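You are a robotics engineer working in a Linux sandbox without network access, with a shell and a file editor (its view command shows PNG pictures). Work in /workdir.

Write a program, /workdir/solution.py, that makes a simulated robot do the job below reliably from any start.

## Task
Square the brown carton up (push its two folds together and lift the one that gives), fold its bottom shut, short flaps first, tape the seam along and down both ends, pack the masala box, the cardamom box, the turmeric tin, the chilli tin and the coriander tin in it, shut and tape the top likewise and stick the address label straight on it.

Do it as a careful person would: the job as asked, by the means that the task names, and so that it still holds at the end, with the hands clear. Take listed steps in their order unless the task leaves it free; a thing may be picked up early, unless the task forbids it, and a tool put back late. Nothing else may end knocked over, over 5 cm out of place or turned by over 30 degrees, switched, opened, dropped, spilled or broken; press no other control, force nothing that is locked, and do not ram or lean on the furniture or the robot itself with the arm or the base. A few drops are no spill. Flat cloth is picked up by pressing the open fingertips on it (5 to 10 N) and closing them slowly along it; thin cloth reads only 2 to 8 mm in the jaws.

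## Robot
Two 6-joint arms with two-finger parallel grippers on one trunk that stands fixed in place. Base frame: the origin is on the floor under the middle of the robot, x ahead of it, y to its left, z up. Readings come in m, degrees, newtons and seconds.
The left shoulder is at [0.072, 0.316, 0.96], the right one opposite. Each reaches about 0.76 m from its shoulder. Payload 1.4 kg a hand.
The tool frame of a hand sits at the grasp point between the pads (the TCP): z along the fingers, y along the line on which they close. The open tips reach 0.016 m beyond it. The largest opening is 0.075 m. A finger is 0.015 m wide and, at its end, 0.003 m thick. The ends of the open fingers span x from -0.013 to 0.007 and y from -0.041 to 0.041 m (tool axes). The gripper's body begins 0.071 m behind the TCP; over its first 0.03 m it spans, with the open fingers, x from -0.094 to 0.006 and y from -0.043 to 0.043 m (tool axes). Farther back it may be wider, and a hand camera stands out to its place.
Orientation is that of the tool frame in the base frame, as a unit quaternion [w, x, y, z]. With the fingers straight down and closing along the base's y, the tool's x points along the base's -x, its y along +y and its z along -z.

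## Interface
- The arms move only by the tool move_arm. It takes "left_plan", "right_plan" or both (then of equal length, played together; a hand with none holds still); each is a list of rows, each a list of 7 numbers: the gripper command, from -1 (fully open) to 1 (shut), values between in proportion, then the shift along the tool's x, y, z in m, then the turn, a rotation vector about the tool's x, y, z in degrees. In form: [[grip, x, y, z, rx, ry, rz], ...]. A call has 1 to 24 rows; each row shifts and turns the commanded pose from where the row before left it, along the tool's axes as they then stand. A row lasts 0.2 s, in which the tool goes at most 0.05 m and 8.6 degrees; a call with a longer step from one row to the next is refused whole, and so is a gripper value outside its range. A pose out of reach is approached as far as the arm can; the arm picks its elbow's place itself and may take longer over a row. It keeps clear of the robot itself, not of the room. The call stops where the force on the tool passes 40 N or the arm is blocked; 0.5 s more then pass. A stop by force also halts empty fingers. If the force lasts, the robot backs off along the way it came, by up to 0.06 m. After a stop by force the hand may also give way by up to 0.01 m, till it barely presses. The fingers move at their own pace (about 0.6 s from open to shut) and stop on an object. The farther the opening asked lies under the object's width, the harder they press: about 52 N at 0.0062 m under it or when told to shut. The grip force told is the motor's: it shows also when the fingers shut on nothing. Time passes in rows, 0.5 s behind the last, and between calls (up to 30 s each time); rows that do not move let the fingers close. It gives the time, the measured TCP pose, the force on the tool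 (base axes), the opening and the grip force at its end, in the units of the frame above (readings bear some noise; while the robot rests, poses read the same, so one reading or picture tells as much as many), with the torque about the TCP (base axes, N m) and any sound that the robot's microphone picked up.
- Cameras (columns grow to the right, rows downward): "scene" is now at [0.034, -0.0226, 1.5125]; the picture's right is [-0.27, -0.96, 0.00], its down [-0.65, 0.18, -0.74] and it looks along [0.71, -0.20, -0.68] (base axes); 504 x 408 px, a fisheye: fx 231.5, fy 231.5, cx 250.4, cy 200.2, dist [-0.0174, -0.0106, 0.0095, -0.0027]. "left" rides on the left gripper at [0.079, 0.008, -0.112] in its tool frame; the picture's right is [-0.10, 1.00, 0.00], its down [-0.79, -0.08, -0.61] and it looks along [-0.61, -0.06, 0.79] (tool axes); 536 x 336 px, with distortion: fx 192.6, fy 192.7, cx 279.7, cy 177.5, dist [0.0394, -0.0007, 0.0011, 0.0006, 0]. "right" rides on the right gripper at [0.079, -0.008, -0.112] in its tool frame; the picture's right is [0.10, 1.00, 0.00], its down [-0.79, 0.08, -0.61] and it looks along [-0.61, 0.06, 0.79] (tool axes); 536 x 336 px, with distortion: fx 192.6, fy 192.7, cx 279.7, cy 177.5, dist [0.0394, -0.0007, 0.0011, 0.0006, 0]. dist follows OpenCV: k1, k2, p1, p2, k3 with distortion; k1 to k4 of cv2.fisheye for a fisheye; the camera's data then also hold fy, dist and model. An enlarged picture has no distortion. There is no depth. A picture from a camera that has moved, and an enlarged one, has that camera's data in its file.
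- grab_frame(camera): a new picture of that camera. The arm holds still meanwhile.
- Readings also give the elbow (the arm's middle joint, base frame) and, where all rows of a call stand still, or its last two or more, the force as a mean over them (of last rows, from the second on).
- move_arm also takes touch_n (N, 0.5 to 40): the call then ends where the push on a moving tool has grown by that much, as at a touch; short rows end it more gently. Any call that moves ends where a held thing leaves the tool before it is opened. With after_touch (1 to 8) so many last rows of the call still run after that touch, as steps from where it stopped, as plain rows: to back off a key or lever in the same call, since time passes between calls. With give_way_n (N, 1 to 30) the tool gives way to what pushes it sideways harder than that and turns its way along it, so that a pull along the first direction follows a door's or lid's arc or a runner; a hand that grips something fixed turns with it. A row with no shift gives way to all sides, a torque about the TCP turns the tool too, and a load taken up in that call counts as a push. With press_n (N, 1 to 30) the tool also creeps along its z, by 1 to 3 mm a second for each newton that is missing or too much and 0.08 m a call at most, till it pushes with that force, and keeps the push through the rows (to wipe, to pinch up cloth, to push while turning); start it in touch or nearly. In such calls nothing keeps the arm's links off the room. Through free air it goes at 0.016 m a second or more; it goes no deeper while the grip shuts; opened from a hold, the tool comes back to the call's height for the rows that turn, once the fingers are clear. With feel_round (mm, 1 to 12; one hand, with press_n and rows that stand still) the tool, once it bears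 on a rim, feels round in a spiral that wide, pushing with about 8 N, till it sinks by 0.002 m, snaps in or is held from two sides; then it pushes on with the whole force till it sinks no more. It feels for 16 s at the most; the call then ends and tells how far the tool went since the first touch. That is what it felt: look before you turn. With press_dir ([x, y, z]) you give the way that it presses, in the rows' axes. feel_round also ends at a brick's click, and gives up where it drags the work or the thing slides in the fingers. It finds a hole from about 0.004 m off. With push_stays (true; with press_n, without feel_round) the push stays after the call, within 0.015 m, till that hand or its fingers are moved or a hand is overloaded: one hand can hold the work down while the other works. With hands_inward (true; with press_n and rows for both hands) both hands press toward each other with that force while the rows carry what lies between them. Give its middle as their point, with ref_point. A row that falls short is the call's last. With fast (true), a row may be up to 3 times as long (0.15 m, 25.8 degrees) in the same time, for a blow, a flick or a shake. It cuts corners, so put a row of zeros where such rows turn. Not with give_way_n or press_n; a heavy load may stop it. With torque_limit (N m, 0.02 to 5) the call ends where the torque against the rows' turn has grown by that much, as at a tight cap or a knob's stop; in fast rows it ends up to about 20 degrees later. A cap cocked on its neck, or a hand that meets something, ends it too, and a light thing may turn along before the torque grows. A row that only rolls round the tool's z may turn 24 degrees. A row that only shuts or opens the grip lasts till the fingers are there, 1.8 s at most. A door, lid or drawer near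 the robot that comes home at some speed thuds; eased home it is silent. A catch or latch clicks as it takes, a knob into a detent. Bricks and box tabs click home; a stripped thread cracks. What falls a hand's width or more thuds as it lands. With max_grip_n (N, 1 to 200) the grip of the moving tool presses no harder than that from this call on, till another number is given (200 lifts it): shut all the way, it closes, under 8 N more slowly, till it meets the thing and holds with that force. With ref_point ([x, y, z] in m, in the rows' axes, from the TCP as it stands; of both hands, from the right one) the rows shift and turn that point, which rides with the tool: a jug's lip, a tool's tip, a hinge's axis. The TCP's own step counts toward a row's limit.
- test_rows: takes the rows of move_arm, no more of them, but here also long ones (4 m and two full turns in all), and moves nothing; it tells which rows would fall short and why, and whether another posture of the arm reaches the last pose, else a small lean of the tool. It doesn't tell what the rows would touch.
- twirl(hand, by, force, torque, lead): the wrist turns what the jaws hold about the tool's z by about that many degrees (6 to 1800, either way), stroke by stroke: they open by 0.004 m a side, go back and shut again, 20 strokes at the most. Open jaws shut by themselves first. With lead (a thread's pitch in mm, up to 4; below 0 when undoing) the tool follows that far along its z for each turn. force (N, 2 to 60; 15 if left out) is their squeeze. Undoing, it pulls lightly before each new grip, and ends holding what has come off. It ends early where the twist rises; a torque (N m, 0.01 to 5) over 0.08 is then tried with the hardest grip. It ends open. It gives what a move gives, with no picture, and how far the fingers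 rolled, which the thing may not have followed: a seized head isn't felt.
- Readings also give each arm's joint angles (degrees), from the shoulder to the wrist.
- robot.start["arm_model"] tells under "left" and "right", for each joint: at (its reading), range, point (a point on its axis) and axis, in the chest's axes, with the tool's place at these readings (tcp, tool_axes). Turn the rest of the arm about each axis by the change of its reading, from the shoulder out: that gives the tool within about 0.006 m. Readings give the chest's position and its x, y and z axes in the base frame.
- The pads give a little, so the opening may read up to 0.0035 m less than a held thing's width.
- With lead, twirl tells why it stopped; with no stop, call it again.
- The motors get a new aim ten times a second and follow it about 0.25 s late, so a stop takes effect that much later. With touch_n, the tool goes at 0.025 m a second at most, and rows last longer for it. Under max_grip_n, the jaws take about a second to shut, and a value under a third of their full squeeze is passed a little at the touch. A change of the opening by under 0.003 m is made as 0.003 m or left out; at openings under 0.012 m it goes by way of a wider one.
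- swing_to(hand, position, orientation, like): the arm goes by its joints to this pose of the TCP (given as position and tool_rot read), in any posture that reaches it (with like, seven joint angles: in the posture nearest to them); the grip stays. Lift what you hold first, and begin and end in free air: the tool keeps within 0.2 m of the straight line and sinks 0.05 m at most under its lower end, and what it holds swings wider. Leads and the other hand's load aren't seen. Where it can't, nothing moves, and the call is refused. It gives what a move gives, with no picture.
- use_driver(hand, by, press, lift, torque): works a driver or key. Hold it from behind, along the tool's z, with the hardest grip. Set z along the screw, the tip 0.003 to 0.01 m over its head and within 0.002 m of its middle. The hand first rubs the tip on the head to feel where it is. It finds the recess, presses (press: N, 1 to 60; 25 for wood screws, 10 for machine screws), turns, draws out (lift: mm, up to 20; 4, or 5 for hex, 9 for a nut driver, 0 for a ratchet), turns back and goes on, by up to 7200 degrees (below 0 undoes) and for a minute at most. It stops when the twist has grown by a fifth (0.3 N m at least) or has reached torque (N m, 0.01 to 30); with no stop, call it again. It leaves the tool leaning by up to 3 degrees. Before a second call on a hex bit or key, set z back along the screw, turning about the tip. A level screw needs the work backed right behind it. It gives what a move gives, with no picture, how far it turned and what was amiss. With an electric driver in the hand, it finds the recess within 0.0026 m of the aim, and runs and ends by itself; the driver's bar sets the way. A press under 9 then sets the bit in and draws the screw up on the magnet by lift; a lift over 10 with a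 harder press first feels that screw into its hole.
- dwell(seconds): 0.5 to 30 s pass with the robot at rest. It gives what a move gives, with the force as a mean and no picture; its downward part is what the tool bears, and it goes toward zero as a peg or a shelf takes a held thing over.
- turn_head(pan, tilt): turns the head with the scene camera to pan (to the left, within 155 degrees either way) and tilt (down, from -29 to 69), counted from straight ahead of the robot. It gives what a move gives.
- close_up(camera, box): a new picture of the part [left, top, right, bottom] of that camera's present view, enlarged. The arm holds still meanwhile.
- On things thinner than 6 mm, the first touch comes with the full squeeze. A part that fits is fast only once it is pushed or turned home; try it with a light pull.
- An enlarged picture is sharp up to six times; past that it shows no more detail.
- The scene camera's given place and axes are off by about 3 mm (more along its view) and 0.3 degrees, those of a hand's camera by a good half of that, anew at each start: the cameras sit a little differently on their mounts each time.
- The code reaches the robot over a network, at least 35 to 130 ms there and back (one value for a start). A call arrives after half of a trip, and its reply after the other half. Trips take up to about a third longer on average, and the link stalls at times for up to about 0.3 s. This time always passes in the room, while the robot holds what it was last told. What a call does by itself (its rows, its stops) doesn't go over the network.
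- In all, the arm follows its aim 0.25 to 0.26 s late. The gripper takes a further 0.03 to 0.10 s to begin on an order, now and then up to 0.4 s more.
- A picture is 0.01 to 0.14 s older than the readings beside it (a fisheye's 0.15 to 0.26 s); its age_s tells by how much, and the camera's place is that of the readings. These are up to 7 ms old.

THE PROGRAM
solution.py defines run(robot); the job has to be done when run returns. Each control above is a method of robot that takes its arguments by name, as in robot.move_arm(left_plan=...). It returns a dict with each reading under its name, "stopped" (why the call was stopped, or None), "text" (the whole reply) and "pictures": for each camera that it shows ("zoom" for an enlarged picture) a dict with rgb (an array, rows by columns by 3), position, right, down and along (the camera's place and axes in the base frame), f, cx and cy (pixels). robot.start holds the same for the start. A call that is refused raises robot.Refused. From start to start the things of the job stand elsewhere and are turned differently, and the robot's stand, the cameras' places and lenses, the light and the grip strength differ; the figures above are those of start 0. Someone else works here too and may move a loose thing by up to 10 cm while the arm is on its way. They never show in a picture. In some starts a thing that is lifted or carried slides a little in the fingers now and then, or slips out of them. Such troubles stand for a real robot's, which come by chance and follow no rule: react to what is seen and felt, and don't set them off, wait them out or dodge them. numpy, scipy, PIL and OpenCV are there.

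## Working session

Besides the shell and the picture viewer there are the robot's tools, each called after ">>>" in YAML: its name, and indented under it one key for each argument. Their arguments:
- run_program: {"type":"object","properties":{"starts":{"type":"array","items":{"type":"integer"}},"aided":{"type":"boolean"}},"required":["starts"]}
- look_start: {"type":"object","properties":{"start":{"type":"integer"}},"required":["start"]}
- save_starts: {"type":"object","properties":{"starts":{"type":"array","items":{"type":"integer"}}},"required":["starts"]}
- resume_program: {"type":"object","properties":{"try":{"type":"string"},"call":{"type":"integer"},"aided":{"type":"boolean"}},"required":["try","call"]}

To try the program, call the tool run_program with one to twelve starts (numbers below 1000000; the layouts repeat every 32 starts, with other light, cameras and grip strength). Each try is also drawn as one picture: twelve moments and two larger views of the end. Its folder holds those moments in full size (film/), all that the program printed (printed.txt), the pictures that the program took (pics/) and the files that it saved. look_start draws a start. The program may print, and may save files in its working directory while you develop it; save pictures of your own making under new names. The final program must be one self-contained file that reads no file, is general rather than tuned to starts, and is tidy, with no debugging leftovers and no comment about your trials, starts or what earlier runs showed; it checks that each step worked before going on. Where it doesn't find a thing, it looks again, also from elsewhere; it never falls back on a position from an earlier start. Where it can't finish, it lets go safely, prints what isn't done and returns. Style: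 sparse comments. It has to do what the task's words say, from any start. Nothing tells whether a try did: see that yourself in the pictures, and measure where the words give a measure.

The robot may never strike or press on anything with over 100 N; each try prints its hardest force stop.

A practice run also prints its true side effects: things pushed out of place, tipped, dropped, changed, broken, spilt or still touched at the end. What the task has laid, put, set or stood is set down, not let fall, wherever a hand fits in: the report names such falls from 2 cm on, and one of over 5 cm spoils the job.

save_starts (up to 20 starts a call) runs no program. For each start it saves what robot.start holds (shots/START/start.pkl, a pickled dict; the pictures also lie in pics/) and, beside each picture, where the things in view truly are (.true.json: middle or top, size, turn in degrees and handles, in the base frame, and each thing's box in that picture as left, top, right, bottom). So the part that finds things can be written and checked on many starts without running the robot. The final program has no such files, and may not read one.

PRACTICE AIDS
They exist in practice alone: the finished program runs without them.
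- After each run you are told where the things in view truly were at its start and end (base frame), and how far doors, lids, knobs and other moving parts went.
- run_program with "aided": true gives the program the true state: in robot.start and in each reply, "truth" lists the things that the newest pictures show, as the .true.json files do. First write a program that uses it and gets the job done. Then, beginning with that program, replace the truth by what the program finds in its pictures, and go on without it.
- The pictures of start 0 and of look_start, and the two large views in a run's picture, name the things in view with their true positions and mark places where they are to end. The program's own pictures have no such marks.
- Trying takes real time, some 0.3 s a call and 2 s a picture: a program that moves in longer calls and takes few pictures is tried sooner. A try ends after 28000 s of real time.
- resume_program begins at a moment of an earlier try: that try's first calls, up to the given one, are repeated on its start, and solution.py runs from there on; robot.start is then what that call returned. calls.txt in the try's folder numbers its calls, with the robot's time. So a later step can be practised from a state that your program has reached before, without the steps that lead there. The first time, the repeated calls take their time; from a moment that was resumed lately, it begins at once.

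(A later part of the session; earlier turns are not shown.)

```bash
cd /workdir/dev; cat base.py
```

```text
from contextlib import suppress
from functools import lru_cache, partial

import numpy as np
import cv2
from scipy.spatial.transform import Rotation as Rot
from scipy.optimize import least_squares

TABLE = 0.74
X, Y, Z = np.eye(3)
SWEEP = np.array([1.0, 1.0, 0.8, 0.5, 0.5, 0.3])
STIFFNESS = np.array([350.0, 350.0, 350.0, 10.0, 11.0, 10.0])


def vec(*a):
    return np.array(a, float)


def unit(v):
    v = np.asarray(v, float)
    return v / np.linalg.norm(v)


def rot(axis, deg):
    return Rot.from_rotvec(unit(axis) * np.radians(deg)).as_matrix()


def turn_between(Ra, Rb):
    return Rot.from_matrix(Ra.T @ Rb).as_rotvec(degrees=True)


def tool(z, x):
    """Tool frame with the fingers along z and the camera on the side of x."""
    z = unit(z)
    x = unit(np.asarray(x, float) - z * np.dot(x, z))
    return np.column_stack([x, np.cross(z, x), z])


def down(yaw=0.0):
    return rot(Z, yaw) @ tool(-Z, -X)


def wrap(a, period=360.0):
    return (a + period / 2) % period - period / 2


def heading(v):
    return np.degrees(np.arctan2(v[1], v[0]))


def sincos(deg):
    return np.sin(np.radians(deg)), np.cos(np.radians(deg))


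def yawed(deg):
    s, c = sincos(deg)
    return np.array([[c, -s, 0], [s, c, 0], [0, 0, 1.0]])


def lifted(p, z):
    return vec(p[0], p[1], z)


class Chain:
    def __init__(self, model, chest, side):
        used = [0, 1, 3, 4, 5, 6]
        self.side = side
        self.at = np.radians(np.array(model['at'])[used])
        self.limits = np.radians(np.array(model['range'])[used])
        self.points = np.array(model['point'])[used] + chest
        self.axes = np.array([unit(a) for a in np.array(model['axis'])[used]])
        self.cross = [np.cross(np.eye(3), a) for a in self.axes]
        self.tcp = np.array(model['tcp']) + chest
        self.R = Rot.from_matrix(np.array(model['tool_axes']).T).as_matrix()
        self.level = [v[0] for v in self.fk(np.radians([[0, 0, 90, 0, 90, 0]]))]
        self.base = lifted(self.level[2][0], 0)

    def fk(self, Q):
        """Tool positions and orientations, and the joints' points and axes, for rows of joint angles."""
        R, t, P, A = np.tile(np.eye(3), (len(Q), 1, 1)), np.zeros((len(Q), 3)), [], []
        for i in range(6):
            P.append(R @ self.points[i] + t)
            A.append(R @ self.axes[i])
            a, K = (Q[:, i] - self.at[i])[:, None, None], self.cross[i]
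            R = R @ (np.eye(3) + np.sin(a) * K + (1 - np.cos(a)) * (K @ K))
            t = P[-1] - R @ self.points[i]
        return R @ self.tcp + t, R @ self.R, np.stack(P, 1), np.stack(A, 1)

    def ik(self, p, R):
        """Joint angles for one or many poses, and their margin in degrees to the limits (below 0: out of reach)."""
        tcp, flat, (_, shoulder, elbow, knuckle, wrist, _), _ = self.level
        wrist, fore, upper = lifted(wrist, knuckle[2]), knuckle - elbow, elbow[2] - shoulder[2]
        M = R @ flat.T
        w = p + M @ (wrist - tcp) - self.base
        swing = np.arctan2(w[..., 1], w[..., 0])
        c, s = np.cos(swing), np.sin(swing)
        aside = M[..., 1, :] * c[..., None] - M[..., 0, :] * s[..., None]
        pitch = np.arctan2(-M[..., 2, 0], M[..., 0, 0] * c + M[..., 1, 0] * s)
        link, long = wrist[0] - knuckle[0], np.hypot(fore[0], fore[2])
        out = np.hypot(w[..., 0], w[..., 1]) - link * np.cos(pitch) - shoulder[0] + self.base[0]
        up = w[..., 2] + link * np.sin(pitch) - shoulder[2]
        bend = np.arccos(np.clip((out ** 2 + up ** 2 - upper ** 2 - long ** 2) / (2 * upper * long), -1, 1))
        q2 = np.arctan2(out, up) - np.arctan2(long * np.sin(bend), upper + long * np.cos(bend))
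        q3 = bend + np.arctan2(fore[2], fore[0])
        q = np.stack([-self.side * swing, q2, q3, pitch - q2 - q3 + np.pi / 2, np.pi / 2 + self.side * np.arcsin(np.clip(aside[..., 0], -1, 1)),
                      self.side * np.arctan2(aside[..., 2], aside[..., 1])], -1)
        margin = np.minimum(q - self.limits[:, 0], self.limits[:, 1] - q).min(-1)
        return q, np.degrees(np.minimum(margin, 0.5 * bend - 0.12))


class Arm:
    def __init__(self, name, start):
        self.name = name
        self.side = 1 if name == 'left' else -1
        self.chain = Chain(start['arm_model'][name], np.array(start['chest position']), self.side)
        self.let_go()
        self.read(start)
        self.resync()
        self.grip = 1.0 if self.squeeze > 5 else opening(self.gap)

    def read(self, r):
        n = self.name
        w, x, y, z = r[n + '_tool_rot']
        self.p = np.array(r[n + '_position'])
        self.R = Rot.from_quat([x, y, z, w]).as_matrix()
        self.q = np.radians(np.array(r[n + '_joint angles'])[[0, 1, 3, 4, 5, 6]])
        self.force = np.array(r.get(n + '_mean force', r[n + '_contact_force']))
        self.torque = np.array(r[n + '_wrist_torque'])
        self.gap = r[n + '_finger_gap']
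        self.squeeze = r[n + '_gripper_force']

    @property
    def tip(self):
        return self.p + 0.016 * self.R[:, 2]

    def let_go(self):
        self.load, self.put_back = np.zeros((0, 4)), None

    def resync(self):
        self.cp, self.cR = self.sent = self.p, self.R
        self.trim, self.twist = np.zeros(3), np.eye(3)

    def balls(self, Q, gap, loaded=True):
        """Centres and radii of balls that cover arm, hand and load, for rows of joint angles."""
        p, R, P, A = self.chain.fk(np.atleast_2d(Q))
        hand = np.vstack([hand_spheres(gap), self.load[:None if loaded else 0]])
        joints = (p + R @ vec(-0.044, 0, -0.185), P[:, 3], P[:, 2], P[:, 1])
        links = [np.linspace(a, b, n, axis=1) for a, b, n in zip(joints, joints[1:], (3, 7, 7))]
        motor = joints[0] + 0.062 * self.side * A[:, 4]
        centres = np.concatenate([p[:, None] + hand[:, :3] @ R.transpose(0, 2, 1), motor[:, None], *links], axis=1)
        return centres, np.r_[hand[:, 3], np.full(18, 0.038)]

    def loaded(self, p, R, *pushes):
        """The command under which the soft arm rests at p, R while it exerts each (force, at point)."""
        q = self.chain.ik(p, R)[0][None]
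        p0, _, P, A = (v[0] for v in self.chain.fk(q))
        tau = sum(np.cross(A, at - P) @ force for force, at in pushes)
        p1, R1, _, _ = self.chain.fk(q + tau / STIFFNESS)
        return p + p1[0] - p0, R1[0]

    def margin(self, p, R):
        return self.chain.ik(p, R)[1]

    def leant(self, p, R, margin=5):
        """R with the fingers leant outward as far as the arm needs to reach p."""
        leans = Rot.from_rotvec(np.arange(0, 60, 1.5)[:, None] * unit(np.cross(p - self.chain.base, Z)), degrees=True).as_matrix() @ R
        return leans[np.argmax(self.margin(p, leans) > margin)]


def opening(gap):
    return float(np.clip(1 - 2 * gap / 0.075, -1, 1))


def subdivided(ways, step, turn):
    """Ways of equal length, filled in so that no row of any of them shifts or turns too far."""
    full = [[way[0]] for way in ways]
    for k in range(1, len(ways[0])):
        legs = [(way[k][0] - way[k - 1][0], turn_between(way[k - 1][1], way[k][1])) for way in ways]
        n = max(1, *(int(np.ceil(max(np.linalg.norm(d) / step, np.linalg.norm(r) / turn) - 1e-6)) for d, r in legs))
        for rows, way, (d, r) in zip(full, ways, legs):
            (p, R, _), grip = way[k - 1], way[k][2]
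            rows += [(p + d * s, R @ Rot.from_rotvec(r * s, degrees=True).as_matrix(), grip) for s in np.arange(1, n + 1) / n]
    return full


class Upset(Exception):
    """A step went wrong in a way that another try may mend."""


class Body:
    def __init__(self, robot):
        self.robot = robot
        self.L, self.R = Arm('left', robot.start), Arm('right', robot.start)
        self.last = robot.start
        self.heard = []
        self.blocks = {'table': [(vec(0.7, 0, TABLE - 0.1), np.eye(3), vec(1.0, 2.0, 0.2))],
                       'trunk': [(vec(-0.03, 0, 1.1), np.eye(3), vec(0.1, 0.12, 1.0)), (vec(0.04, 0, 0.875), np.eye(3), vec(0.244, 0.836, 0.04))]}
        self.dice = np.random.default_rng(0)

    def take(self, r):
        if 'left_position' in r:
            self.L.read(r)
            self.R.read(r)
            self.last = r
            self.heard += str(r.get('heard', '')).split(', ')
        return r

    def move(self, paths, step=0.035, turn=7.5, rest=0, strict=True, **options):
        """Plays waypoints (position, orientation, grip) of one or both arms in step. Tells why it stopped, if it did."""
        wanted, ways = {}, []
        for a, way in paths.items():
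            wanted[a] = (a.cp, a.cR, a.grip)
            ways.append([(*a.sent, a.grip)])
            for k in range(max(len(w) for w in paths.values())):
                p, R, g = (old if new is None else new for old, new in zip(wanted[a], (*way[min(k, len(way) - 1)], None, None)))
                wanted[a] = (p, a.leant(p, R, 0), g)
                ways[-1].append((p + a.trim, a.twist @ wanted[a][1], g))
        ways = [[way[0]] + [(p, a.leant(p, R, 0), g) for p, R, g in way[1:]] for a, way in zip(paths, subdivided(ways, step, turn))]
        ways = dict(zip(paths, subdivided(ways, 0.049, 8.5)))
        rows = {a: [[float(v) for v in (g, *(R0.T @ (p - p0)), *turn_between(R0, R))] for (p0, R0, _), (p, R, g) in zip(way, way[1:])]
                + [[float(way[-1][2])] + [0.0] * 6] * rest for a, way in ways.items()}
        total = len(next(iter(rows.values())))
        size = int(np.ceil(total / np.ceil(total / 24)))
        for i in range(0, total, size):
            r = self.take(self.robot.move_arm(**{a.name + '_plan': rows[a][i:i + size] for a in paths}, **options))
            why = r['stopped'] or next((k for k in r if 'out of reach' in k), None)
            if why:
                for a in paths:
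                    a.resync()
                    a.grip = rows[a][i][0]
                lost = [a for a in (self.L, self.R) if 'left the tool' in why and a.name + ' hand' in why and len(a.load)]
                for a in lost:
                    a.let_go()
                if strict or lost:
                    raise Upset(why)
                return why
        for a in paths:
            a.cp, a.cR, a.grip = np.array(wanted[a][0]), np.array(wanted[a][1]), wanted[a][2]
            a.sent = ways[a][-1][:2]
        return None

    def settle(self, *arms, pose=None, within=0.002):
        """Trims the commands till the soft arms read the wanted poses."""
        for _ in range(3):
            off = {a: pose or (a.cp, a.cR) for a in arms}
            off = {a: (p, R) for a, (p, R) in off.items()
                   if np.linalg.norm(p - a.p) > within or np.linalg.norm(turn_between(a.R, R)) > 1.2}
            if not off:
                return
            for a, (p, R) in off.items():
                a.trim = a.trim + p - a.p
                a.twist = a.twist @ R @ a.R.T
            self.move({a: [(None,)] for a in off}, rest=1)

    def feel(self, poses, way, start=0.008, most=0.014):
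        """Moves the hands in small steps along way till each bears on something. Tells how far beyond its pose that is."""
        self.move({a: [(p - start * way, *more)] for a, (p, *more) in poses.items()}, step=0.014)
        going = list(poses)
        for depth in np.arange(0.005 - start, most + 0.003, 0.005):
            before = {a: a.p for a in going}
            self.move({a: [(poses[a][0] + depth * way,)] for a in going}, rest=1)
            going = [a for a in going if (a.p - before[a]) @ way > 0.0022]
            if not going:
                break
        return {a: (a.p - poses[a][0]) @ way for a in poses}

    def other(self, arm):
        return self.R if arm is self.L else self.L

    def rooms(self, arm, Q, gap):
        """How far the arm stays from each thing and from the robot itself, for rows of joint angles."""
        (c, r), other = arm.balls(Q, gap), self.other(arm)
        return {'other arm': apart(c, r, *other.balls(other.q, other.gap)), 'upper arm': apart(c[:, :-17], r[:-17], c[:, -5:], r[-5:]),
                **{name: np.min([(outside(c, *k) - r).min(1) for k in blocks], axis=0) for name, blocks in self.blocks.items()}}

    def room(self, arm, Q, gap, ignore=()):
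        return np.min([room for name, room in self.rooms(arm, Q, gap).items() if name not in ignore], axis=0)

    def route(self, arm, goal, gap, wide=0.028):
        """Joint corners of a short way to the goal that keeps off everything known."""
        ends = np.array([arm.q, goal])
        tight = self.rooms(arm, ends, gap)
        tips = arm.chain.fk(ends)[0]

        def lack(way):
            Q = np.vstack([np.linspace(a, b, 2 + int(np.abs(b - a).max() / 0.07)) for a, b in zip(way, way[1:])])
            near = np.linalg.norm(arm.chain.fk(Q)[0][:, None] - tips, axis=2)
            return max((np.minimum(wide, (tight[name] - 0.004 + 0.2 * near).min(1)) - room).max() for name, room in self.rooms(arm, Q, gap).items())

        def cost(way):
            return 400 * max(lack(way), 0) + sum(np.linalg.norm((b - a) * SWEEP) for a, b in zip(way, way[1:]))

        if lack(ends) <= 0:
            return ends
        low, high = (arm.chain.limits + vec(0.12, -0.12)).T
        lifts = [np.radians([0, -a, -e, 0, 0, 0]) for a in (0, 10, 25) for e in (0, 15, 30)]
        ways = [np.array([ends[0], *np.clip(ends + d, low, high), ends[1]]) for d in lifts]
        best, way = min(((cost(w), w) for w in ways), key=lambda cw: cw[0])
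        for k in range(400):
            if k >= 40 and k % 20 == 0 and lack(way) <= 0.001:
                break
            trial = way.copy()
            moved = self.dice.choice([[1, 0], [0, 1], [1, 1]])[:, None] * self.dice.normal(0, self.dice.choice([0.05, 0.15, 0.4]), 6)
            trial[1:3] = np.clip(trial[1:3] + moved, low, high)
            c = cost(trial)
            if c < best:
                best, way = c, trial
        return way

    def travel(self, goals, **options):
        """Takes arms through free air to poses (position, orientation and grip, if that changes)."""
        for a, (p, R, *grip) in goals.items():
            R = a.leant(p, R, 0)
            gap = max(a.gap, 0.0375 * (1 - grip[0])) if grip else a.gap
            for last in (False, True):
                way = self.route(a, a.chain.ik(p, R)[0], gap)
                Q = np.vstack([np.linspace(u, v, 2 + int(np.abs(v - u).max() / 0.17))[1:] for u, v in zip(way, way[1:])])
                a.trim, a.twist = np.zeros(3), np.eye(3)
                poses = list(zip(*a.chain.fk(Q)[:2]))[:-1] + [(p, R)]
                why = self.move({a: [(*w, *grip) for w in poses]}, strict=last, **{'step': 0.045, 'turn': 8.4, **options})
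                if not why:
                    break
                if 'out of reach' not in why:
                    raise Upset(why)

    def go(self, arm, p=None, R=None, grip=None, **options):
        return self.move({arm: [(p, R, grip)]}, **options)

    def play(self, *way, **options):
        return self.move({a: [poses[a] for poses in way] for a in way[0]}, **options)


class View:
    def __init__(self, pic):
        self.rgb = np.asarray(pic['rgb'])
        self.o = np.array(pic['position'], float)
        self.R = Rot.from_matrix(np.column_stack([pic['right'], pic['down'], pic['along']])).as_matrix()
        self.K = np.array([[pic['f'], 0, pic['cx']], [0, pic.get('fy', pic['f']), pic['cy']], [0, 0, 1.0]])
        self.fisheye = pic.get('model') == 'fisheye'
        self.dist = np.array(pic.get('dist', np.zeros(5)), float)

    def project(self, points):
        c = (np.asarray(points, float) - self.o) @ self.R
        flat = c.reshape(-1, 3)
        k = self.dist
        if self.fisheye:
            r = np.hypot(flat[:, 0], flat[:, 1]) + 1e-12
            t = np.arctan2(r, flat[:, 2])
            s = t * (1 + k[0] * t ** 2 + k[1] * t ** 4 + k[2] * t ** 6 + k[3] * t ** 8) / r
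            u, v = flat[:, 0] * s, flat[:, 1] * s
        else:
            x, y = (flat[:, :2] / np.maximum(flat[:, 2:], 1e-3)).T
            r2 = np.minimum(x * x + y * y, 9.0)
            s = 1 + k[0] * r2 + k[1] * r2 ** 2
            u = x * s + 2 * k[2] * x * y + k[3] * (r2 + 2 * x * x)
            v = y * s + k[2] * (r2 + 2 * y * y) + 2 * k[3] * x * y
        uv = np.stack([u * self.K[0, 0] + self.K[0, 2], v * self.K[1, 1] + self.K[1, 2]], -1)
        return uv.reshape(c.shape[:-1] + (2,))

    def rays(self, uv):
        uv = np.asarray(uv, float)
        undo = cv2.fisheye.undistortPoints if self.fisheye else cv2.undistortPoints
        n = undo(uv.reshape(-1, 1, 2), self.K, self.dist).reshape(-1, 2)
        return (np.c_[n, np.ones(len(n))] @ self.R.T).reshape(uv.shape[:-1] + (3,))

    def on_plane(self, uv, z):
        d = self.rays(uv)
        return self.o + d * (z - self.o[2]) / d[..., 2:]


@lru_cache(64)
def hand_spheres(gap):
    """Rows of x, y, z, radius in the tool frame."""
    s = []
    for z, thick in ((0.013, 0.003), (0.004, 0.006), (-0.008, 0.009), (-0.022, 0.013), (-0.038, 0.019), (-0.055, 0.026)):
        r, back = thick / 2, -0.005 - 1.26 * (0.015 - z)
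        for x in np.linspace(0.006 - r, back + r, 2 + int(-back / 0.015)):
            s += [(x, side * (gap / 2 + r), z, r) for side in (-1, 1)]
    s += [(x, y, -0.083, 0.012) for x in np.linspace(-0.085, -0.006, 6) for y in np.linspace(-0.035, 0.035, 5)]
    s += [(-0.044, 0, z, 0.032) for z in (-0.115, -0.14, -0.165)]
    s += [(0.08, 0, -0.125, 0.019), (0.055, 0, -0.13, 0.013), (0.03, 0, -0.13, 0.013), (0.005, 0, -0.13, 0.013)]
    return np.array(s)


def apart(centres, radii, others, sizes):
    """The least gap between two sets of balls, for each row."""
    d = (centres ** 2).sum(2)[:, :, None] + (others ** 2).sum(2)[:, None] - 2 * centres @ others.transpose(0, 2, 1)
    return (np.sqrt(np.maximum(d, 0)) - radii[:, None] - sizes).min((1, 2))


def outside(points, middle, axes, size):
    """Signed distance of points from a block."""
    d = np.abs((points - middle) @ axes) - np.asarray(size) / 2
    return np.linalg.norm(np.maximum(d, 0), axis=-1) + np.minimum(d.max(-1), 0)
```

```bash
cd /workdir/dev; cat see.py
```

```text
LENGTH, WIDTH, HEIGHT, FLAP = 0.22, 0.15, 0.101, 0.076
BLUE = vec(86, 103, 117)
PACKET, TIN = vec(0.085, 0.048, 0.036), vec(0.054, 0.054, 0.041)
GOODS = {'masala box': (PACKET, 13, 29, 0.47), 'cardamom box': (PACKET, 155, 192, 0.37), 'turmeric tin': (TIN, 39, 56, 0.56),
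         'chilli tin': (TIN, -14, 12, 0.48), 'coriander tin': (TIN, 66, 125, 0.3)}
LABEL = vec(0.114, 0.076, 0.0)
LABEL_Z = TABLE + 0.075
CORNERS = np.array([[i, j, k] for i in (-0.5, 0.5) for j in (-0.5, 0.5) for k in (-0.5, 0.5)])
RING = np.array([[np.cos(a) / 2, np.sin(a) / 2, k] for a in np.linspace(0, 2 * np.pi, 20, endpoint=False) for k in (-0.5, 0.5)])


def placed(parts, pose, z=TABLE):
    """Point sets of a thing's convex parts, taken from its own frame to the pose x, y, yaw."""
    return [p @ yawed(pose[2]).T + (pose[0], pose[1], z) for p in parts]


def summit(worth, guesses, steps, rounds=5, keep=1):
    """Climbs from the best few guesses, in steps that are halved each round."""
    moves = np.diag(steps)[np.array(steps) > 0]
    moves = [*moves, *(0.7 * (a + s * b) for i, a in enumerate(moves[:4]) for b in moves[:i] for s in (-1, 1))]

    def climb(best, x, size):
        for _ in range(12):
            before = best
            for d in (s * size * m for m in moves for s in (-1, 1)):
                if (g := worth(x + d)) > best:
                    best, x = g, x + d
            if best == before:
                break
        return best, x

    found = [(worth(g), g) for g in np.array(guesses, float)]
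    for k in range(rounds):
        found = [climb(*f, 0.5 ** k) for f in sorted(found, key=lambda f: -f[0])[:max(keep // 4 ** k, 1)]]
    return found[0][1]


class Picture(View):
    """A view whose colours are balanced on the table's blue."""

    def __init__(self, pic, blue=None, mount=np.zeros(6)):
        super().__init__(pic)
        self.o, self.R = self.o + mount[:3], Rot.from_rotvec(mount[3:]).as_matrix() @ self.R
        self.blue = self.table_colour() if blue is None else blue
        rgb = (cv2.GaussianBlur(self.rgb, (0, 0), 0.7) * (BLUE / self.blue)).astype(np.float32)
        self.hue, self.sat, self.val = cv2.split(cv2.cvtColor(rgb / 255, cv2.COLOR_RGB2HSV))
        r, g, b = cv2.split(np.log(rgb + 4))
        self.warm = r - b
        tint = np.log(BLUE + 4)
        off = np.hypot(r - b - tint[0] + tint[2], 1.5 * (g - b - tint[1] + tint[2]))
        self.table = (np.clip(1.9 - off / 0.11, 0, 1) * (self.val > 0.14)).astype(np.float32)
        self.free = np.ones(self.val.shape, np.float32)

    def cover(self, centres, radii):
        """Leaves out of all fits what these balls hide."""
        for c, r in zip(centres, radii):
            if (c - self.o) @ self.R[:, 2] > 0.02:
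                rim = self.project(c + 2 * r * (RING[::2] * (1, 1, 0)) @ tool(c - self.o, self.R[:, 1]).T)
                cv2.fillConvexPoly(self.free, np.clip(rim, -5000, 5000).astype(np.int32), 0)

    def ignore(self, other, mask):
        """Leaves out of all fits what the mask marks in another picture from the same place."""
        h, w = self.free.shape
        uv = other.project(self.o + self.rays(np.stack(np.meshgrid(np.arange(0, w, 3), np.arange(0, h, 3)), -1) + 1))
        self.free *= 1 - cv2.resize(cv2.remap(mask.astype(np.float32), uv.astype(np.float32), None, cv2.INTER_LINEAR), (w, h))
        return self

    def table_colour(self):
        h, w = self.rgb.shape[:2]
        u = self.project([(x, y, TABLE) for x in np.arange(0.33, 0.86, 0.01) for y in np.arange(-0.58, 0.62, 0.01)
                          if (vec(x, y, TABLE) - self.o) @ self.R[:, 2] > 0.05]).astype(int)
        u = u[(u >= 0).all(1) & (u < (w, h)).all(1)]
        seen = cv2.blur(self.rgb, (3, 3))[u[:, 1], u[:, 0]] + 1.0
        seen = seen[seen[:, 1] > 0.7 * np.median(seen[:, 1])]
        cold = seen[:, 2] / seen[:, 0]
        return np.median(seen[cold > 0.9 * np.percentile(cold, 80)], 0)

    def coloured(self, low, high, sat):
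        return ((self.hue - low) % 360 < high - low) & (self.sat > sat) & (self.val > 0.13)

    def card(self):
        """Speaks for cardboard (1) or for bare table (-1) at each pixel."""
        return (np.clip(self.warm / 0.12 - 1, 0, 1) * self.coloured(18, 65, 0.1) - self.table).astype(np.float32)

    def paint(self, image, part, value):
        cv2.fillConvexPoly(image, cv2.convexHull(np.clip(self.project(part) * 16, -1e5, 1e5).astype(np.int32)), value, shift=4)

    def mask(self, parts):
        mask = np.zeros(self.rgb.shape[:2], np.uint8)
        for part in parts:
            self.paint(mask, part, 1)
        return mask

    def total(self, score, parts):
        mask = self.mask(parts)
        return cv2.mean(score, mask)[0] * cv2.countNonZero(mask)

    def share(self, score, parts):
        return cv2.mean(score.astype(np.float32), self.mask(parts) & (self.free > 0))[0]

    def fit(self, score, shape, *search):
        """The parameters whose outline takes in the most score."""
        score = score.astype(np.float32) * self.free
        return summit(lambda x: self.total(score, shape(x)), *search)

    def blobs(self, mask, z, join=5):
        """Area in square metres and place of each patch of the mask, if it lies level at height z; the largest first."""
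        grown = cv2.dilate(mask.astype(np.uint8), np.ones((join, join), np.uint8))
        count, index = cv2.connectedComponents(grown)
        found = []
        for k in np.flatnonzero(np.bincount(index[mask], minlength=count) > 12):
            uv = np.argwhere((index == k) & mask)[:, ::-1]
            p = self.on_plane(uv.mean(0), z)
            if self.rays(uv.mean(0))[2] < 0:
                d = p - self.o
                found.append((len(uv) * (d @ self.R[:, 2]) ** 3 / self.K[0, 0] ** 2 / -d[2], p))
        return sorted(found, key=lambda k: -k[0])


PLATE = (0.156, -0.0745, 0.412, -0.409, 0.89)


def find_mount(pic):
    """The head camera's error in place and turn, from the edges of the robot's own base plate."""
    front, back, left, right, z = PLATE
    marks = [((x, y, z), d) for x, d in ((front, X), (back, -X)) for y in np.linspace(-0.39, 0.39, 36) if x > 0 or abs(y) > 0.12]
    marks += [((x, y, z), d) for y, d in ((left, Y), (right, -Y)) for x in np.linspace(-0.066, 0.148, 28)]
    at, out = (np.array(m) for m in zip(*(m for m in marks if pic.free[tuple(pic.project(m[0]).astype(int)[::-1])])))
    k = np.arange(-0.022, 0.0221, 0.0005)
    uv = pic.project(at[:, None] + k[:, None] * out[:, None]).astype(np.float32)
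    line = cv2.remap(pic.rgb.astype(np.float32).sum(2), uv, None, cv2.INTER_LINEAR)
    rise = np.clip(line[:, 12:] - line[:, :-12], 0.01, None) ** 4
    rays = at + out * (rise @ k[6:-6] / rise.sum(1))[:, None] - pic.o

    def misses(m):
        d, o = Rot.from_rotvec(m[3:]).apply(rays), pic.o + m[:3]
        off = ((o + d * (z - o[2]) / d[:, 2:] - at) * out).sum(1) / 0.0008
        return np.r_[np.sign(off) * np.sqrt(np.log1p(off ** 2)), m / (0.003, 0.003, 0.004, 0.004, 0.004, 0.004)]

    return least_squares(misses, np.zeros(6), x_scale=0.003).x


def find_table(pic):
    """The table's front edge, its right and left ends, and the foot of the card that stands on it."""
    xs, ys = np.arange(0.1, 1.2, 0.004), np.arange(-1.0, 1.0, 0.004)
    uv = pic.project(np.stack([*np.meshgrid(xs, ys, indexing='ij'), np.full((len(xs), len(ys)), TABLE)], -1))
    top = cv2.remap((pic.table * (pic.val > 0.25)).astype(np.float32), uv.astype(np.float32), None, cv2.INTER_LINEAR) > 0.5
    index = cv2.connectedComponents(cv2.morphologyEx(top.astype(np.uint8), cv2.MORPH_OPEN, np.ones((3, 3), np.uint8)))[1]
    top = index == np.bincount(index[index > 0]).argmax()
    front, back = xs[top.sum(1) > 70][[0, -1]]
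    right, left = ys[top.sum(0) > 50][[0, -1]]
    seen_to = (top * xs[:, None]).max(0)
    hidden = (seen_to < back - 0.08) & (ys > right + 0.1) & (ys < left - 0.1)
    if hidden.sum() < 20:
        return front + 0.005, right, left, (back, 0.0, 0.01)
    foot = np.percentile(seen_to[hidden], 40)
    return front + 0.005, right, left, (foot, *ys[hidden & (seen_to < foot + 0.045)][[0, -1]])


def goods_shape(name, pose, base=TABLE):
    size = GOODS[name][0]
    return placed([(RING if size is TIN else CORNERS) * size], pose, base + size[2] / 2)


def goods_colour(pic, name):
    """Where its colour shows, where that cannot be shaded cardboard, and what speaks for or against it at each pixel."""
    own = pic.coloured(*GOODS[name][1:])
    sure = own & ~(pic.coloured(24, 39, 0) & (pic.sat < 0.66))
    return own, sure, np.where(own, 1.3 + 0.7 * sure, 0.7 * (pic.val > 0.3) - 1.4 * pic.table - 1.2 * pic.coloured(29, 48, 0.3) * (pic.sat < 0.62))


def find_goods(pic, name, where):
    """Pose of a packet or tin that stands on the table at a place that where accepts."""
    (own, _, score), packet = goods_colour(pic, name), GOODS[name][0] is PACKET
    found = []
    for area, p in [k for k in pic.blobs(own, TABLE + 0.025, 9) if 0.0002 < k[0] < 0.009 and where(k[1])][:4]:
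        guesses = [(*p[:2], a) for a in (range(0, 180, 15) if packet else [0])]
        pose = pic.fit(score, lambda x: goods_shape(name, x), guesses, (0.008, 0.008, 10 * packet))
        found.append((pic.share(score, goods_shape(name, pose)), pose))
    fits, pose = max(found, key=lambda k: k[0], default=(0, None))
    return pose if fits > 0.45 else None


def find_goods_near(pic, name, pose, base=TABLE):
    """How far it is from where it should be, across the line of sight, and how far it is turned."""
    score = goods_colour(pic, name)[2]
    across = tool(lifted(pose, base + 0.02) - pic.o, pic.R[:, 0])[:, :2]

    def shape(x):
        return [goods_shape(name, pose + (0, 0, x[2]), base)[0] + across @ x[:2]]

    x = pic.fit(score, shape, [(a, b, 0) for a in (-0.015, 0, 0.015) for b in (-0.015, 0, 0.015)], (0.006, 0.006, 6 * (GOODS[name][0] is PACKET)), 4)
    if DEBUG: print(name, x.round(3), round(pic.share(score, shape(x)), 2))  #D
    return (across @ x[:2], x[2]) if pic.share(score, shape(x)) > 0.45 else None


def find_held(pic, name, near, base):
    score = goods_colour(pic, name)[2]
    guesses = [near + (x, y, 0) for x in (-0.012, 0, 0.012) for y in (-0.012, 0, 0.012)]
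    pose = pic.fit(score, lambda x: goods_shape(name, x, base), guesses, (0.005, 0.005, 0), 3)
    return pose if pic.share(score, goods_shape(name, pose, base)) > 0.45 else None


def find_packed(pic, name, box, rim):
    """Pose of a thing in the open carton, of which only a part may show."""
    (_, sure, score), packet = goods_colour(pic, name), GOODS[name][0] is PACKET
    mouth = pic.mask(placed([CORNERS * (LENGTH - 0.006, WIDTH - 0.006, 0)], box, rim))
    blobs = [p for area, p in pic.blobs(sure & (mouth > 0), TABLE + 0.04, 3) if area > 0.0003]
    if blobs:
        guesses = [(*(p[:2] + (x, y)), box[2] + a) for p in blobs[:3] for x in (-0.02, 0) for y in (-0.015, 0.015) for a in (0, 45, 90, 135)[:1 + 3 * packet]]
        return pic.fit(np.minimum(score, 2 * sure + 0.3) * mouth, lambda x: goods_shape(name, x, TABLE + 0.007), guesses, (0.008, 0.008, 8 * packet), 4, 2)


DEBUG = False  #D
HUB = RING * (0.071, 0.071, 0.002) + (0.037, 0.0085, 0.056)
ROLL = RING * (0.11, 0.11, 0.048) + (0.037, 0.0085, 0.029)
HANDLE = CORNERS * (0.124, 0.022, 0.021) + (-0.0897, -0.0178, 0.029)
STRIP = np.array([(x, y, z) for x, y in ((0.079, 0.0439), (0.1517, -0.0428), (0.1545, -0.0505), (0.151, -0.059)) for z in (0.005, 0.053)])
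CHEEK = np.array([(-0.04, 0.01, 0), (-0.04, -0.033, 0), (0.15, -0.06, 0), (0.15, -0.044, 0), (0.045, 0.018, 0)])
GUN_RED, GUN_HULL = [HUB, HANDLE], np.vstack([HUB, ROLL, HANDLE, STRIP, CHEEK])


def gun_frame(pose):
    """Origin and axes of the gun at x, y, yaw and, unless it lies flat, pitch, roll and height over the table."""
    x, y, yaw, pitch, roll, h = (*pose, 0, 0, 0)[:6]
    (s, c), (v, u) = sincos(pitch), sincos(roll)
    G = yawed(yaw) @ np.array([[c, s * v, s * u], [0, u, -v], [-s, c * v, c * u]])
    return vec(x - 0.029 * G[0, 2], y - 0.029 * G[1, 2], TABLE + h - (GUN_HULL @ G[2]).min()), G


def find_gun(pic, where, guesses=None):
    red, roll = pic.coloured(-14, 14, 0.5), pic.coloured(20, 48, 0.58)
    score = red - 0.5 * pic.table - 0.5 * roll
    guesses = guesses or [(*(p - yawed(a) @ part.mean(0))[:2], a) for area, p in pic.blobs(red, TABLE + 0.05)[:4] if area > 0.001 and where(p)
                          for part in GUN_RED for a in range(0, 360, 8)]
    if guesses:
        pose = pic.fit(score, lambda x: placed(GUN_RED, x), guesses, (0.008, 0.008, 4))
        if pic.share(score, placed(GUN_RED, pose)) > 0.4:
            return pose


def find_fallen_gun(pic, guesses=None):
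    """Pose of the gun however it lies or leans."""
    red, amber = gun_red(pic), pic.coloured(20, 46, 0.55)
    grey = (pic.sat < 0.18) & (pic.val > 0.15)
    scores = np.array([3.0 * red - 1.5, 1.8 * amber - 0.4 - red - 0.7 * pic.table, grey - 0.7 - red], np.float32) * pic.free

    def painted(x):
        (p, G), kinds = gun_frame(x), np.zeros(red.shape, np.uint8)
        eye = (pic.o - p) @ G
        middle = [(STRIP, 2), (ROLL, 2), (HANDLE, 1)][::1 if eye[0] < -0.02 else -1]
        for part, kind in [(CHEEK, 3), (HUB - 0.052 * Z, 1), *middle, (HUB, 1)][::1 if eye[2] > 0.03 else -1]:
            pic.paint(kinds, p + part @ G.T, kind)
        return [(kinds == k).view(np.uint8) for k in (1, 2, 3)]

    def worth(x):
        return sum(cv2.mean(s, m)[0] * cv2.countNonZero(m) for s, m in zip(scores, painted(x))) * (1 - abs(x[5]))

    tilts = [(0, r) for r in range(-135, 181, 45)] + [(a, r) for a in (-25, 30, 60) for r in (-90, 0, 90, 180)]
    guesses = guesses or [(*(p - gun_frame((0, 0, a, *t))[1] @ (part.mean(0) - 0.029 * Z))[:2], a, *t, 0) for mask, part in ((amber, ROLL), (red, HANDLE))
                          for area, p in pic.blobs(mask & (pic.free > 0), TABLE + 0.05)[:3] if area > 0.001 for a in range(0, 360, 15) for t in tilts]
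    if guesses:
        pose = summit(worth, guesses, (0.012, 0.012, 8, 8, 12, 0.01), 5, 16)
        fits = [cv2.mean(s, m & (pic.free > 0))[0] for s, m in zip(scores, painted(pose))]
        if abs(pose[3:5]).max() > 9 or fits[0] < 0.8: print('fallen', pose.round(3), np.round(fits, 2))  #D
        if fits[0] > 0.6 and fits[1] > 0.2:
            return pose


def gun_red(pic):
    return pic.coloured(-16, 14, 0.45) & (pic.free > 0)


def find_grip(pic, p, R, grip):
    """The hand's new grip on the gun, whose handle has slid or tipped between the pads."""
    score = np.where(gun_red(pic), 1, -1.0 * (pic.val > 0.16))

    def slid(x):
        return grip[0] + (x[0], 0, x[1]), rot(Y, x[2]) @ grip[1]

    def shape(x):
        at, Q = slid(x)
        return [p + (part - at) @ Q @ R.T for part in GUN_RED]

    x = pic.fit(score, shape, [(d, 0, a) for d in np.arange(-0.1, 0.03, 0.02) for a in range(-40, 41, 10)], (0.006, 0.003, 3), 4, 3)
    print('grip', (1000 * x[:2]).round(), x[2].round(1))  #D
    return slid(x)


def find_label(pic, where):
    """Pose of the label on its feeder; the yaw points from its free end into the feeder."""
    white = (pic.val > 0.5) & (pic.sat < 0.2)
    dark = (pic.val < 0.32) & (pic.sat < 0.3)
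    score = cv2.morphologyEx(white.astype(np.uint8), cv2.MORPH_CLOSE, np.ones((5, 5), np.uint8)) * 1.5 - 0.5
    guesses = [(*p[:2], a) for area, p in pic.blobs(white, LABEL_Z) if 0.003 < area < 0.012 and where(p) for a in range(0, 180, 10)]
    if guesses:
        pose = pic.fit(score, lambda x: placed([CORNERS * LABEL], x, LABEL_Z), guesses, (0.006, 0.006, 4))
        if pic.share(score, placed([CORNERS * LABEL], pose, LABEL_Z)) > 0.5:
            ends = [pic.share(dark, placed([CORNERS * (0.02, 0.1, 0) + s * 0.072 * X], pose, LABEL_Z)) for s in (1, -1)]
            return vec(*pose[:2], wrap(pose[2] + 180 * (ends[1] > ends[0] + 0.2 or pose[2] > 90 and ends[0] < ends[1] + 0.2)))


FLAT = [CORNERS * (HEIGHT + 2 * FLAP, LENGTH + WIDTH - 0.002, 0.004) + 0.006 * Z]


def find_flat(pic, where):
    """Pose of the flat carton; with yaw 0 the fold that lifts is on the right."""
    score = pic.card() - 1.5 * pic.coloured(0, 60, 0.62)
    guesses = [(*p[:2], a) for area, p in pic.blobs(score > 0.5, TABLE) if area > 0.03 and where(p) for a in range(-90, 90, 10)]
    if guesses:
        pose = pic.fit(score, lambda x: placed(FLAT, x), guesses, (0.016, 0.016, 5), 6)
        slots = [min(pic.share(pic.val, placed([CORNERS * (0.05, 0.003, 0) + (x, y, 0.01)], pose)) for y in s * np.arange(0.023, 0.048, 0.002))
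                 for s in (1, -1) for x in (-0.09, 0.09)]
        if pic.share(score, placed(FLAT, pose)) > 0.4:
            return vec(*pose[:2], wrap(pose[2] + 180 * (sum(slots[2:]) < 0.85 * sum(slots[:2]))))


def tube_shape(pose):
    """The carton on its long wall, with the short walls raised by pose[3]; x, y and yaw are those that it had when flat."""
    s, c = sincos(pose[3])
    ends = ((LENGTH + WIDTH) / 2, (WIDTH - LENGTH) / 2)
    return placed([np.array([(x, y - up * WIDTH * c + 0.0015 * np.sign(y), up * (WIDTH * s + 0.004))
                             for x in (-HEIGHT / 2 - FLAP, HEIGHT / 2 + FLAP) for y in ends for up in (0, 1)])], pose)


def carton_places(pic, score, z, near):
    return [p for area, p in pic.blobs(score * pic.free > 0.5, z)[:2] if area > 0.01 and np.linalg.norm(p[:2] - near[:2]) < 0.3]


def find_tube(pic, near):
    score = pic.card() - 1.5 * pic.coloured(0, 60, 0.62)
    places = [near, *(p + d * Y for p in carton_places(pic, score, TABLE + 0.05, near) for d in (-0.06, -0.03, 0))]
    guesses = [(*p[:2], near[2] + turn, a) for p in places for turn in (-10, 0, 10) for a in range(2, 100, 14)]
    pose = pic.fit(score, lambda x: tube_shape((*x[:3], min(x[3], 100))), guesses, (0.012, 0.012, 4, 6))
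    return pose if pic.share(score, tube_shape(pose)) > 0.5 else None


def box_shape(pose, rim):
    """The standing carton: x, y, yaw, its shear, and how far the flaps lean in (short left and right, long far and near)."""
    long, short = (LENGTH / 2 + 0.002) * X, yawed(-pose[3]) @ Y * -(WIDTH / 2 + 0.002)
    parts = [] if rim > TABLE + 0.15 else [np.array([i * long + j * short for i in (-1, 1) for j in (-1, 1)])]
    for angle, middle, half in zip(pose[4:], (long, -long, short, -short), (short, -short, -long, long)):
        s, c = sincos(min(angle, 90))
        lean, top = FLAP * (c * Z - s * unit(np.cross(Z, half))), (rim - TABLE) * Z
        parts.append(np.array([middle + k * half + h for k in (-1, 1) for h in (0 * Z, top)]))
        parts.append(np.array([middle + k * half + top + h for k in (-0.98, 0.98) for h in (0 * Z, lean)]))
    return placed(parts, pose)


def carton_score(pic):
    return (2 * np.clip(pic.card(), 0, 1) - np.clip(pic.val / 0.15 - 0.6, 0, 1) - 2 * pic.coloured(-20, 18, 0.5)).astype(np.float32)


def upended_shape(pose):
    """The carton on its end, open toward the robot."""
    return placed([CORNERS * (FLAP + HEIGHT, WIDTH + 0.004, LENGTH + 0.004)], pose, TABLE + LENGTH / 2)


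def find_upended(pic, near):
    score = carton_score(pic)
    guesses = [(*p[:2], near[2] + turn) for p in (near, *carton_places(pic, score, TABLE + 0.15, near)) for turn in range(-40, 41, 10)]
    pose = pic.fit(score, upended_shape, guesses, (0.012, 0.012, 5))
    return pose if pic.share(score, upended_shape(pose)) > 0.5 else None


def find_box(pic, near, rim, flaps, span=45):
    score = carton_score(pic)
    loose = max(flaps[:2]) < 55 and rim > TABLE + 0.15
    places = [near, *carton_places(pic, score, (rim + TABLE) / 2 + 0.02, near)]
    guesses = [(*p[:2], near[2] + turn, shear, *flaps) for p in places for turn in range(-span, span + 1, 15) for shear in (0, -30, 30)[:1 + 2 * loose]]
    pose = pic.fit(score, lambda x: box_shape(x, rim), guesses, (0.012, 0.012, 5, 6 * loose, 0, 0, 0, 0), 3, 1 + span // 15)
    guesses = [pose] + [(*pose[:6], a, b) for a in (0, 25, 50) for b in (0, 25, 50) if min(flaps[:2]) > 60 > max(flaps[2:])]
    pose = pic.fit(score, lambda x: box_shape(x, rim), guesses, (0.004, 0.004, 2, 2 * loose, *(10 * (a < 60) for a in flaps)), 4, 3)
    pose[2] = near[2] + wrap(pose[2] - near[2], 180)
    return pose if pic.share(score, box_shape(pose, rim)) > 0.5 else None


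def flaps_raised(pic, pose, rim):
    """How much cardboard shows where each long flap would stick out, if it had sprung back."""
    shut, far, near = (pic.mask(box_shape((*pose, 0, 90, 90, *flaps), rim)) for flaps in ((90, 90), (47, 90), (90, 47)))
    around = (cv2.dilate(shut, np.ones((7, 7), np.uint8)) == 0) * pic.free
    return [(np.clip(pic.card(), 0, 1) * around * up).sum() / ((around * up).sum() + 20) for up in (far, near)]


def tape_along(pic, pose, rim):
    """How much richer in colour the seam is than the flaps beside it, at seven places."""
    def colour(s, w):
        return pic.share(pic.sat, placed([CORNERS * (0.02, 0.016, 0) + (s, w, 0.003)], pose, rim))

    return np.array([colour(s, 0) - (colour(s, 0.055) + colour(s, -0.055)) / 2 for s in np.linspace(-0.098, 0.098, 7)])


def evenly_lit(pic, parts):
    dark, bright = np.percentile(pic.val[pic.mask(parts) > 0], (20, 90))
    return dark > 0.8 * bright


def find_label_near(pic, near):
    """Middle of the label at close range, where its size tells how far off it is."""
    score = 2.0 * cv2.morphologyEx(((pic.val > 0.45) & (pic.sat < 0.2)).astype(np.uint8), cv2.MORPH_CLOSE, np.ones((9, 9), np.uint8)) - 1
    middle = lifted(near, LABEL_Z)

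    def shape(x):
        return [placed([CORNERS * LABEL], x, LABEL_Z)[0] + x[3] * unit(middle - pic.o)]

    x = pic.fit(score, shape, [(*near, 0)], (0.006, 0.006, 4, 0.01))
    if pic.share(score, shape(x)) > 0.75 and abs(wrap(x[2] - near[2])) < 12:
        return shape(x)[0].mean(0)


def label_shape(edge, yaw, slope, droop):
    """The label leads off from the middle of its held edge at that slope, and bends down by droop."""
    s, c = sincos(slope + droop * (1 - np.linspace(0.93, 0.07, 7) ** 3))
    spine = np.vstack([np.zeros(3), np.cumsum(np.c_[c, 0 * c, -s], 0) * LABEL[0] / 7])
    return placed([np.array([p + k * LABEL[1] * Y for p in pair for k in (-0.5, 0.5)]) for pair in zip(spine, spine[1:])], (*edge[:2], yaw), edge[2])


def paper(pic):
    """Speaks for the printed label or for the carton at each pixel."""
    white = cv2.morphologyEx(((pic.val > 0.42) & (pic.sat < 0.24) & (pic.table < 0.1)).astype(np.uint8), cv2.MORPH_CLOSE, np.ones((7, 7), np.uint8))
    return np.where(white, 1, -np.abs(pic.card()))


def find_held_label(pic, edge, yaw):
    """The middle of the held edge, and the yaw."""
    score = paper(pic)

    def shape(x):
        return label_shape(edge + (*x[:2], 0), yaw + x[2], *x[3:])

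    x = pic.fit(score, shape, [(a, b, 0, 24, 30) for a in (-0.012, 0, 0.012) for b in (-0.012, 0, 0.012)], (0.004, 0.004, 3, 6, 8))
    print('held label', x.round(3), pic.share(score, shape(x)))  #D
    return vec(*(edge[:2] + x[:2]), yaw + x[2]) if pic.share(score, shape(x)) > 0.5 else None


def find_stuck_label(pic, near, z):
    score = paper(pic)
    guesses = [near + (x, y, a) for x in (-0.03, 0, 0.03) for y in (-0.03, 0, 0.03) for a in (-15, 0, 15)]
    pose = pic.fit(score, lambda x: placed([CORNERS * LABEL], x, z), guesses, (0.008, 0.008, 4))
    return pose, pic.share(score, placed([CORNERS * LABEL], pose, z))
```

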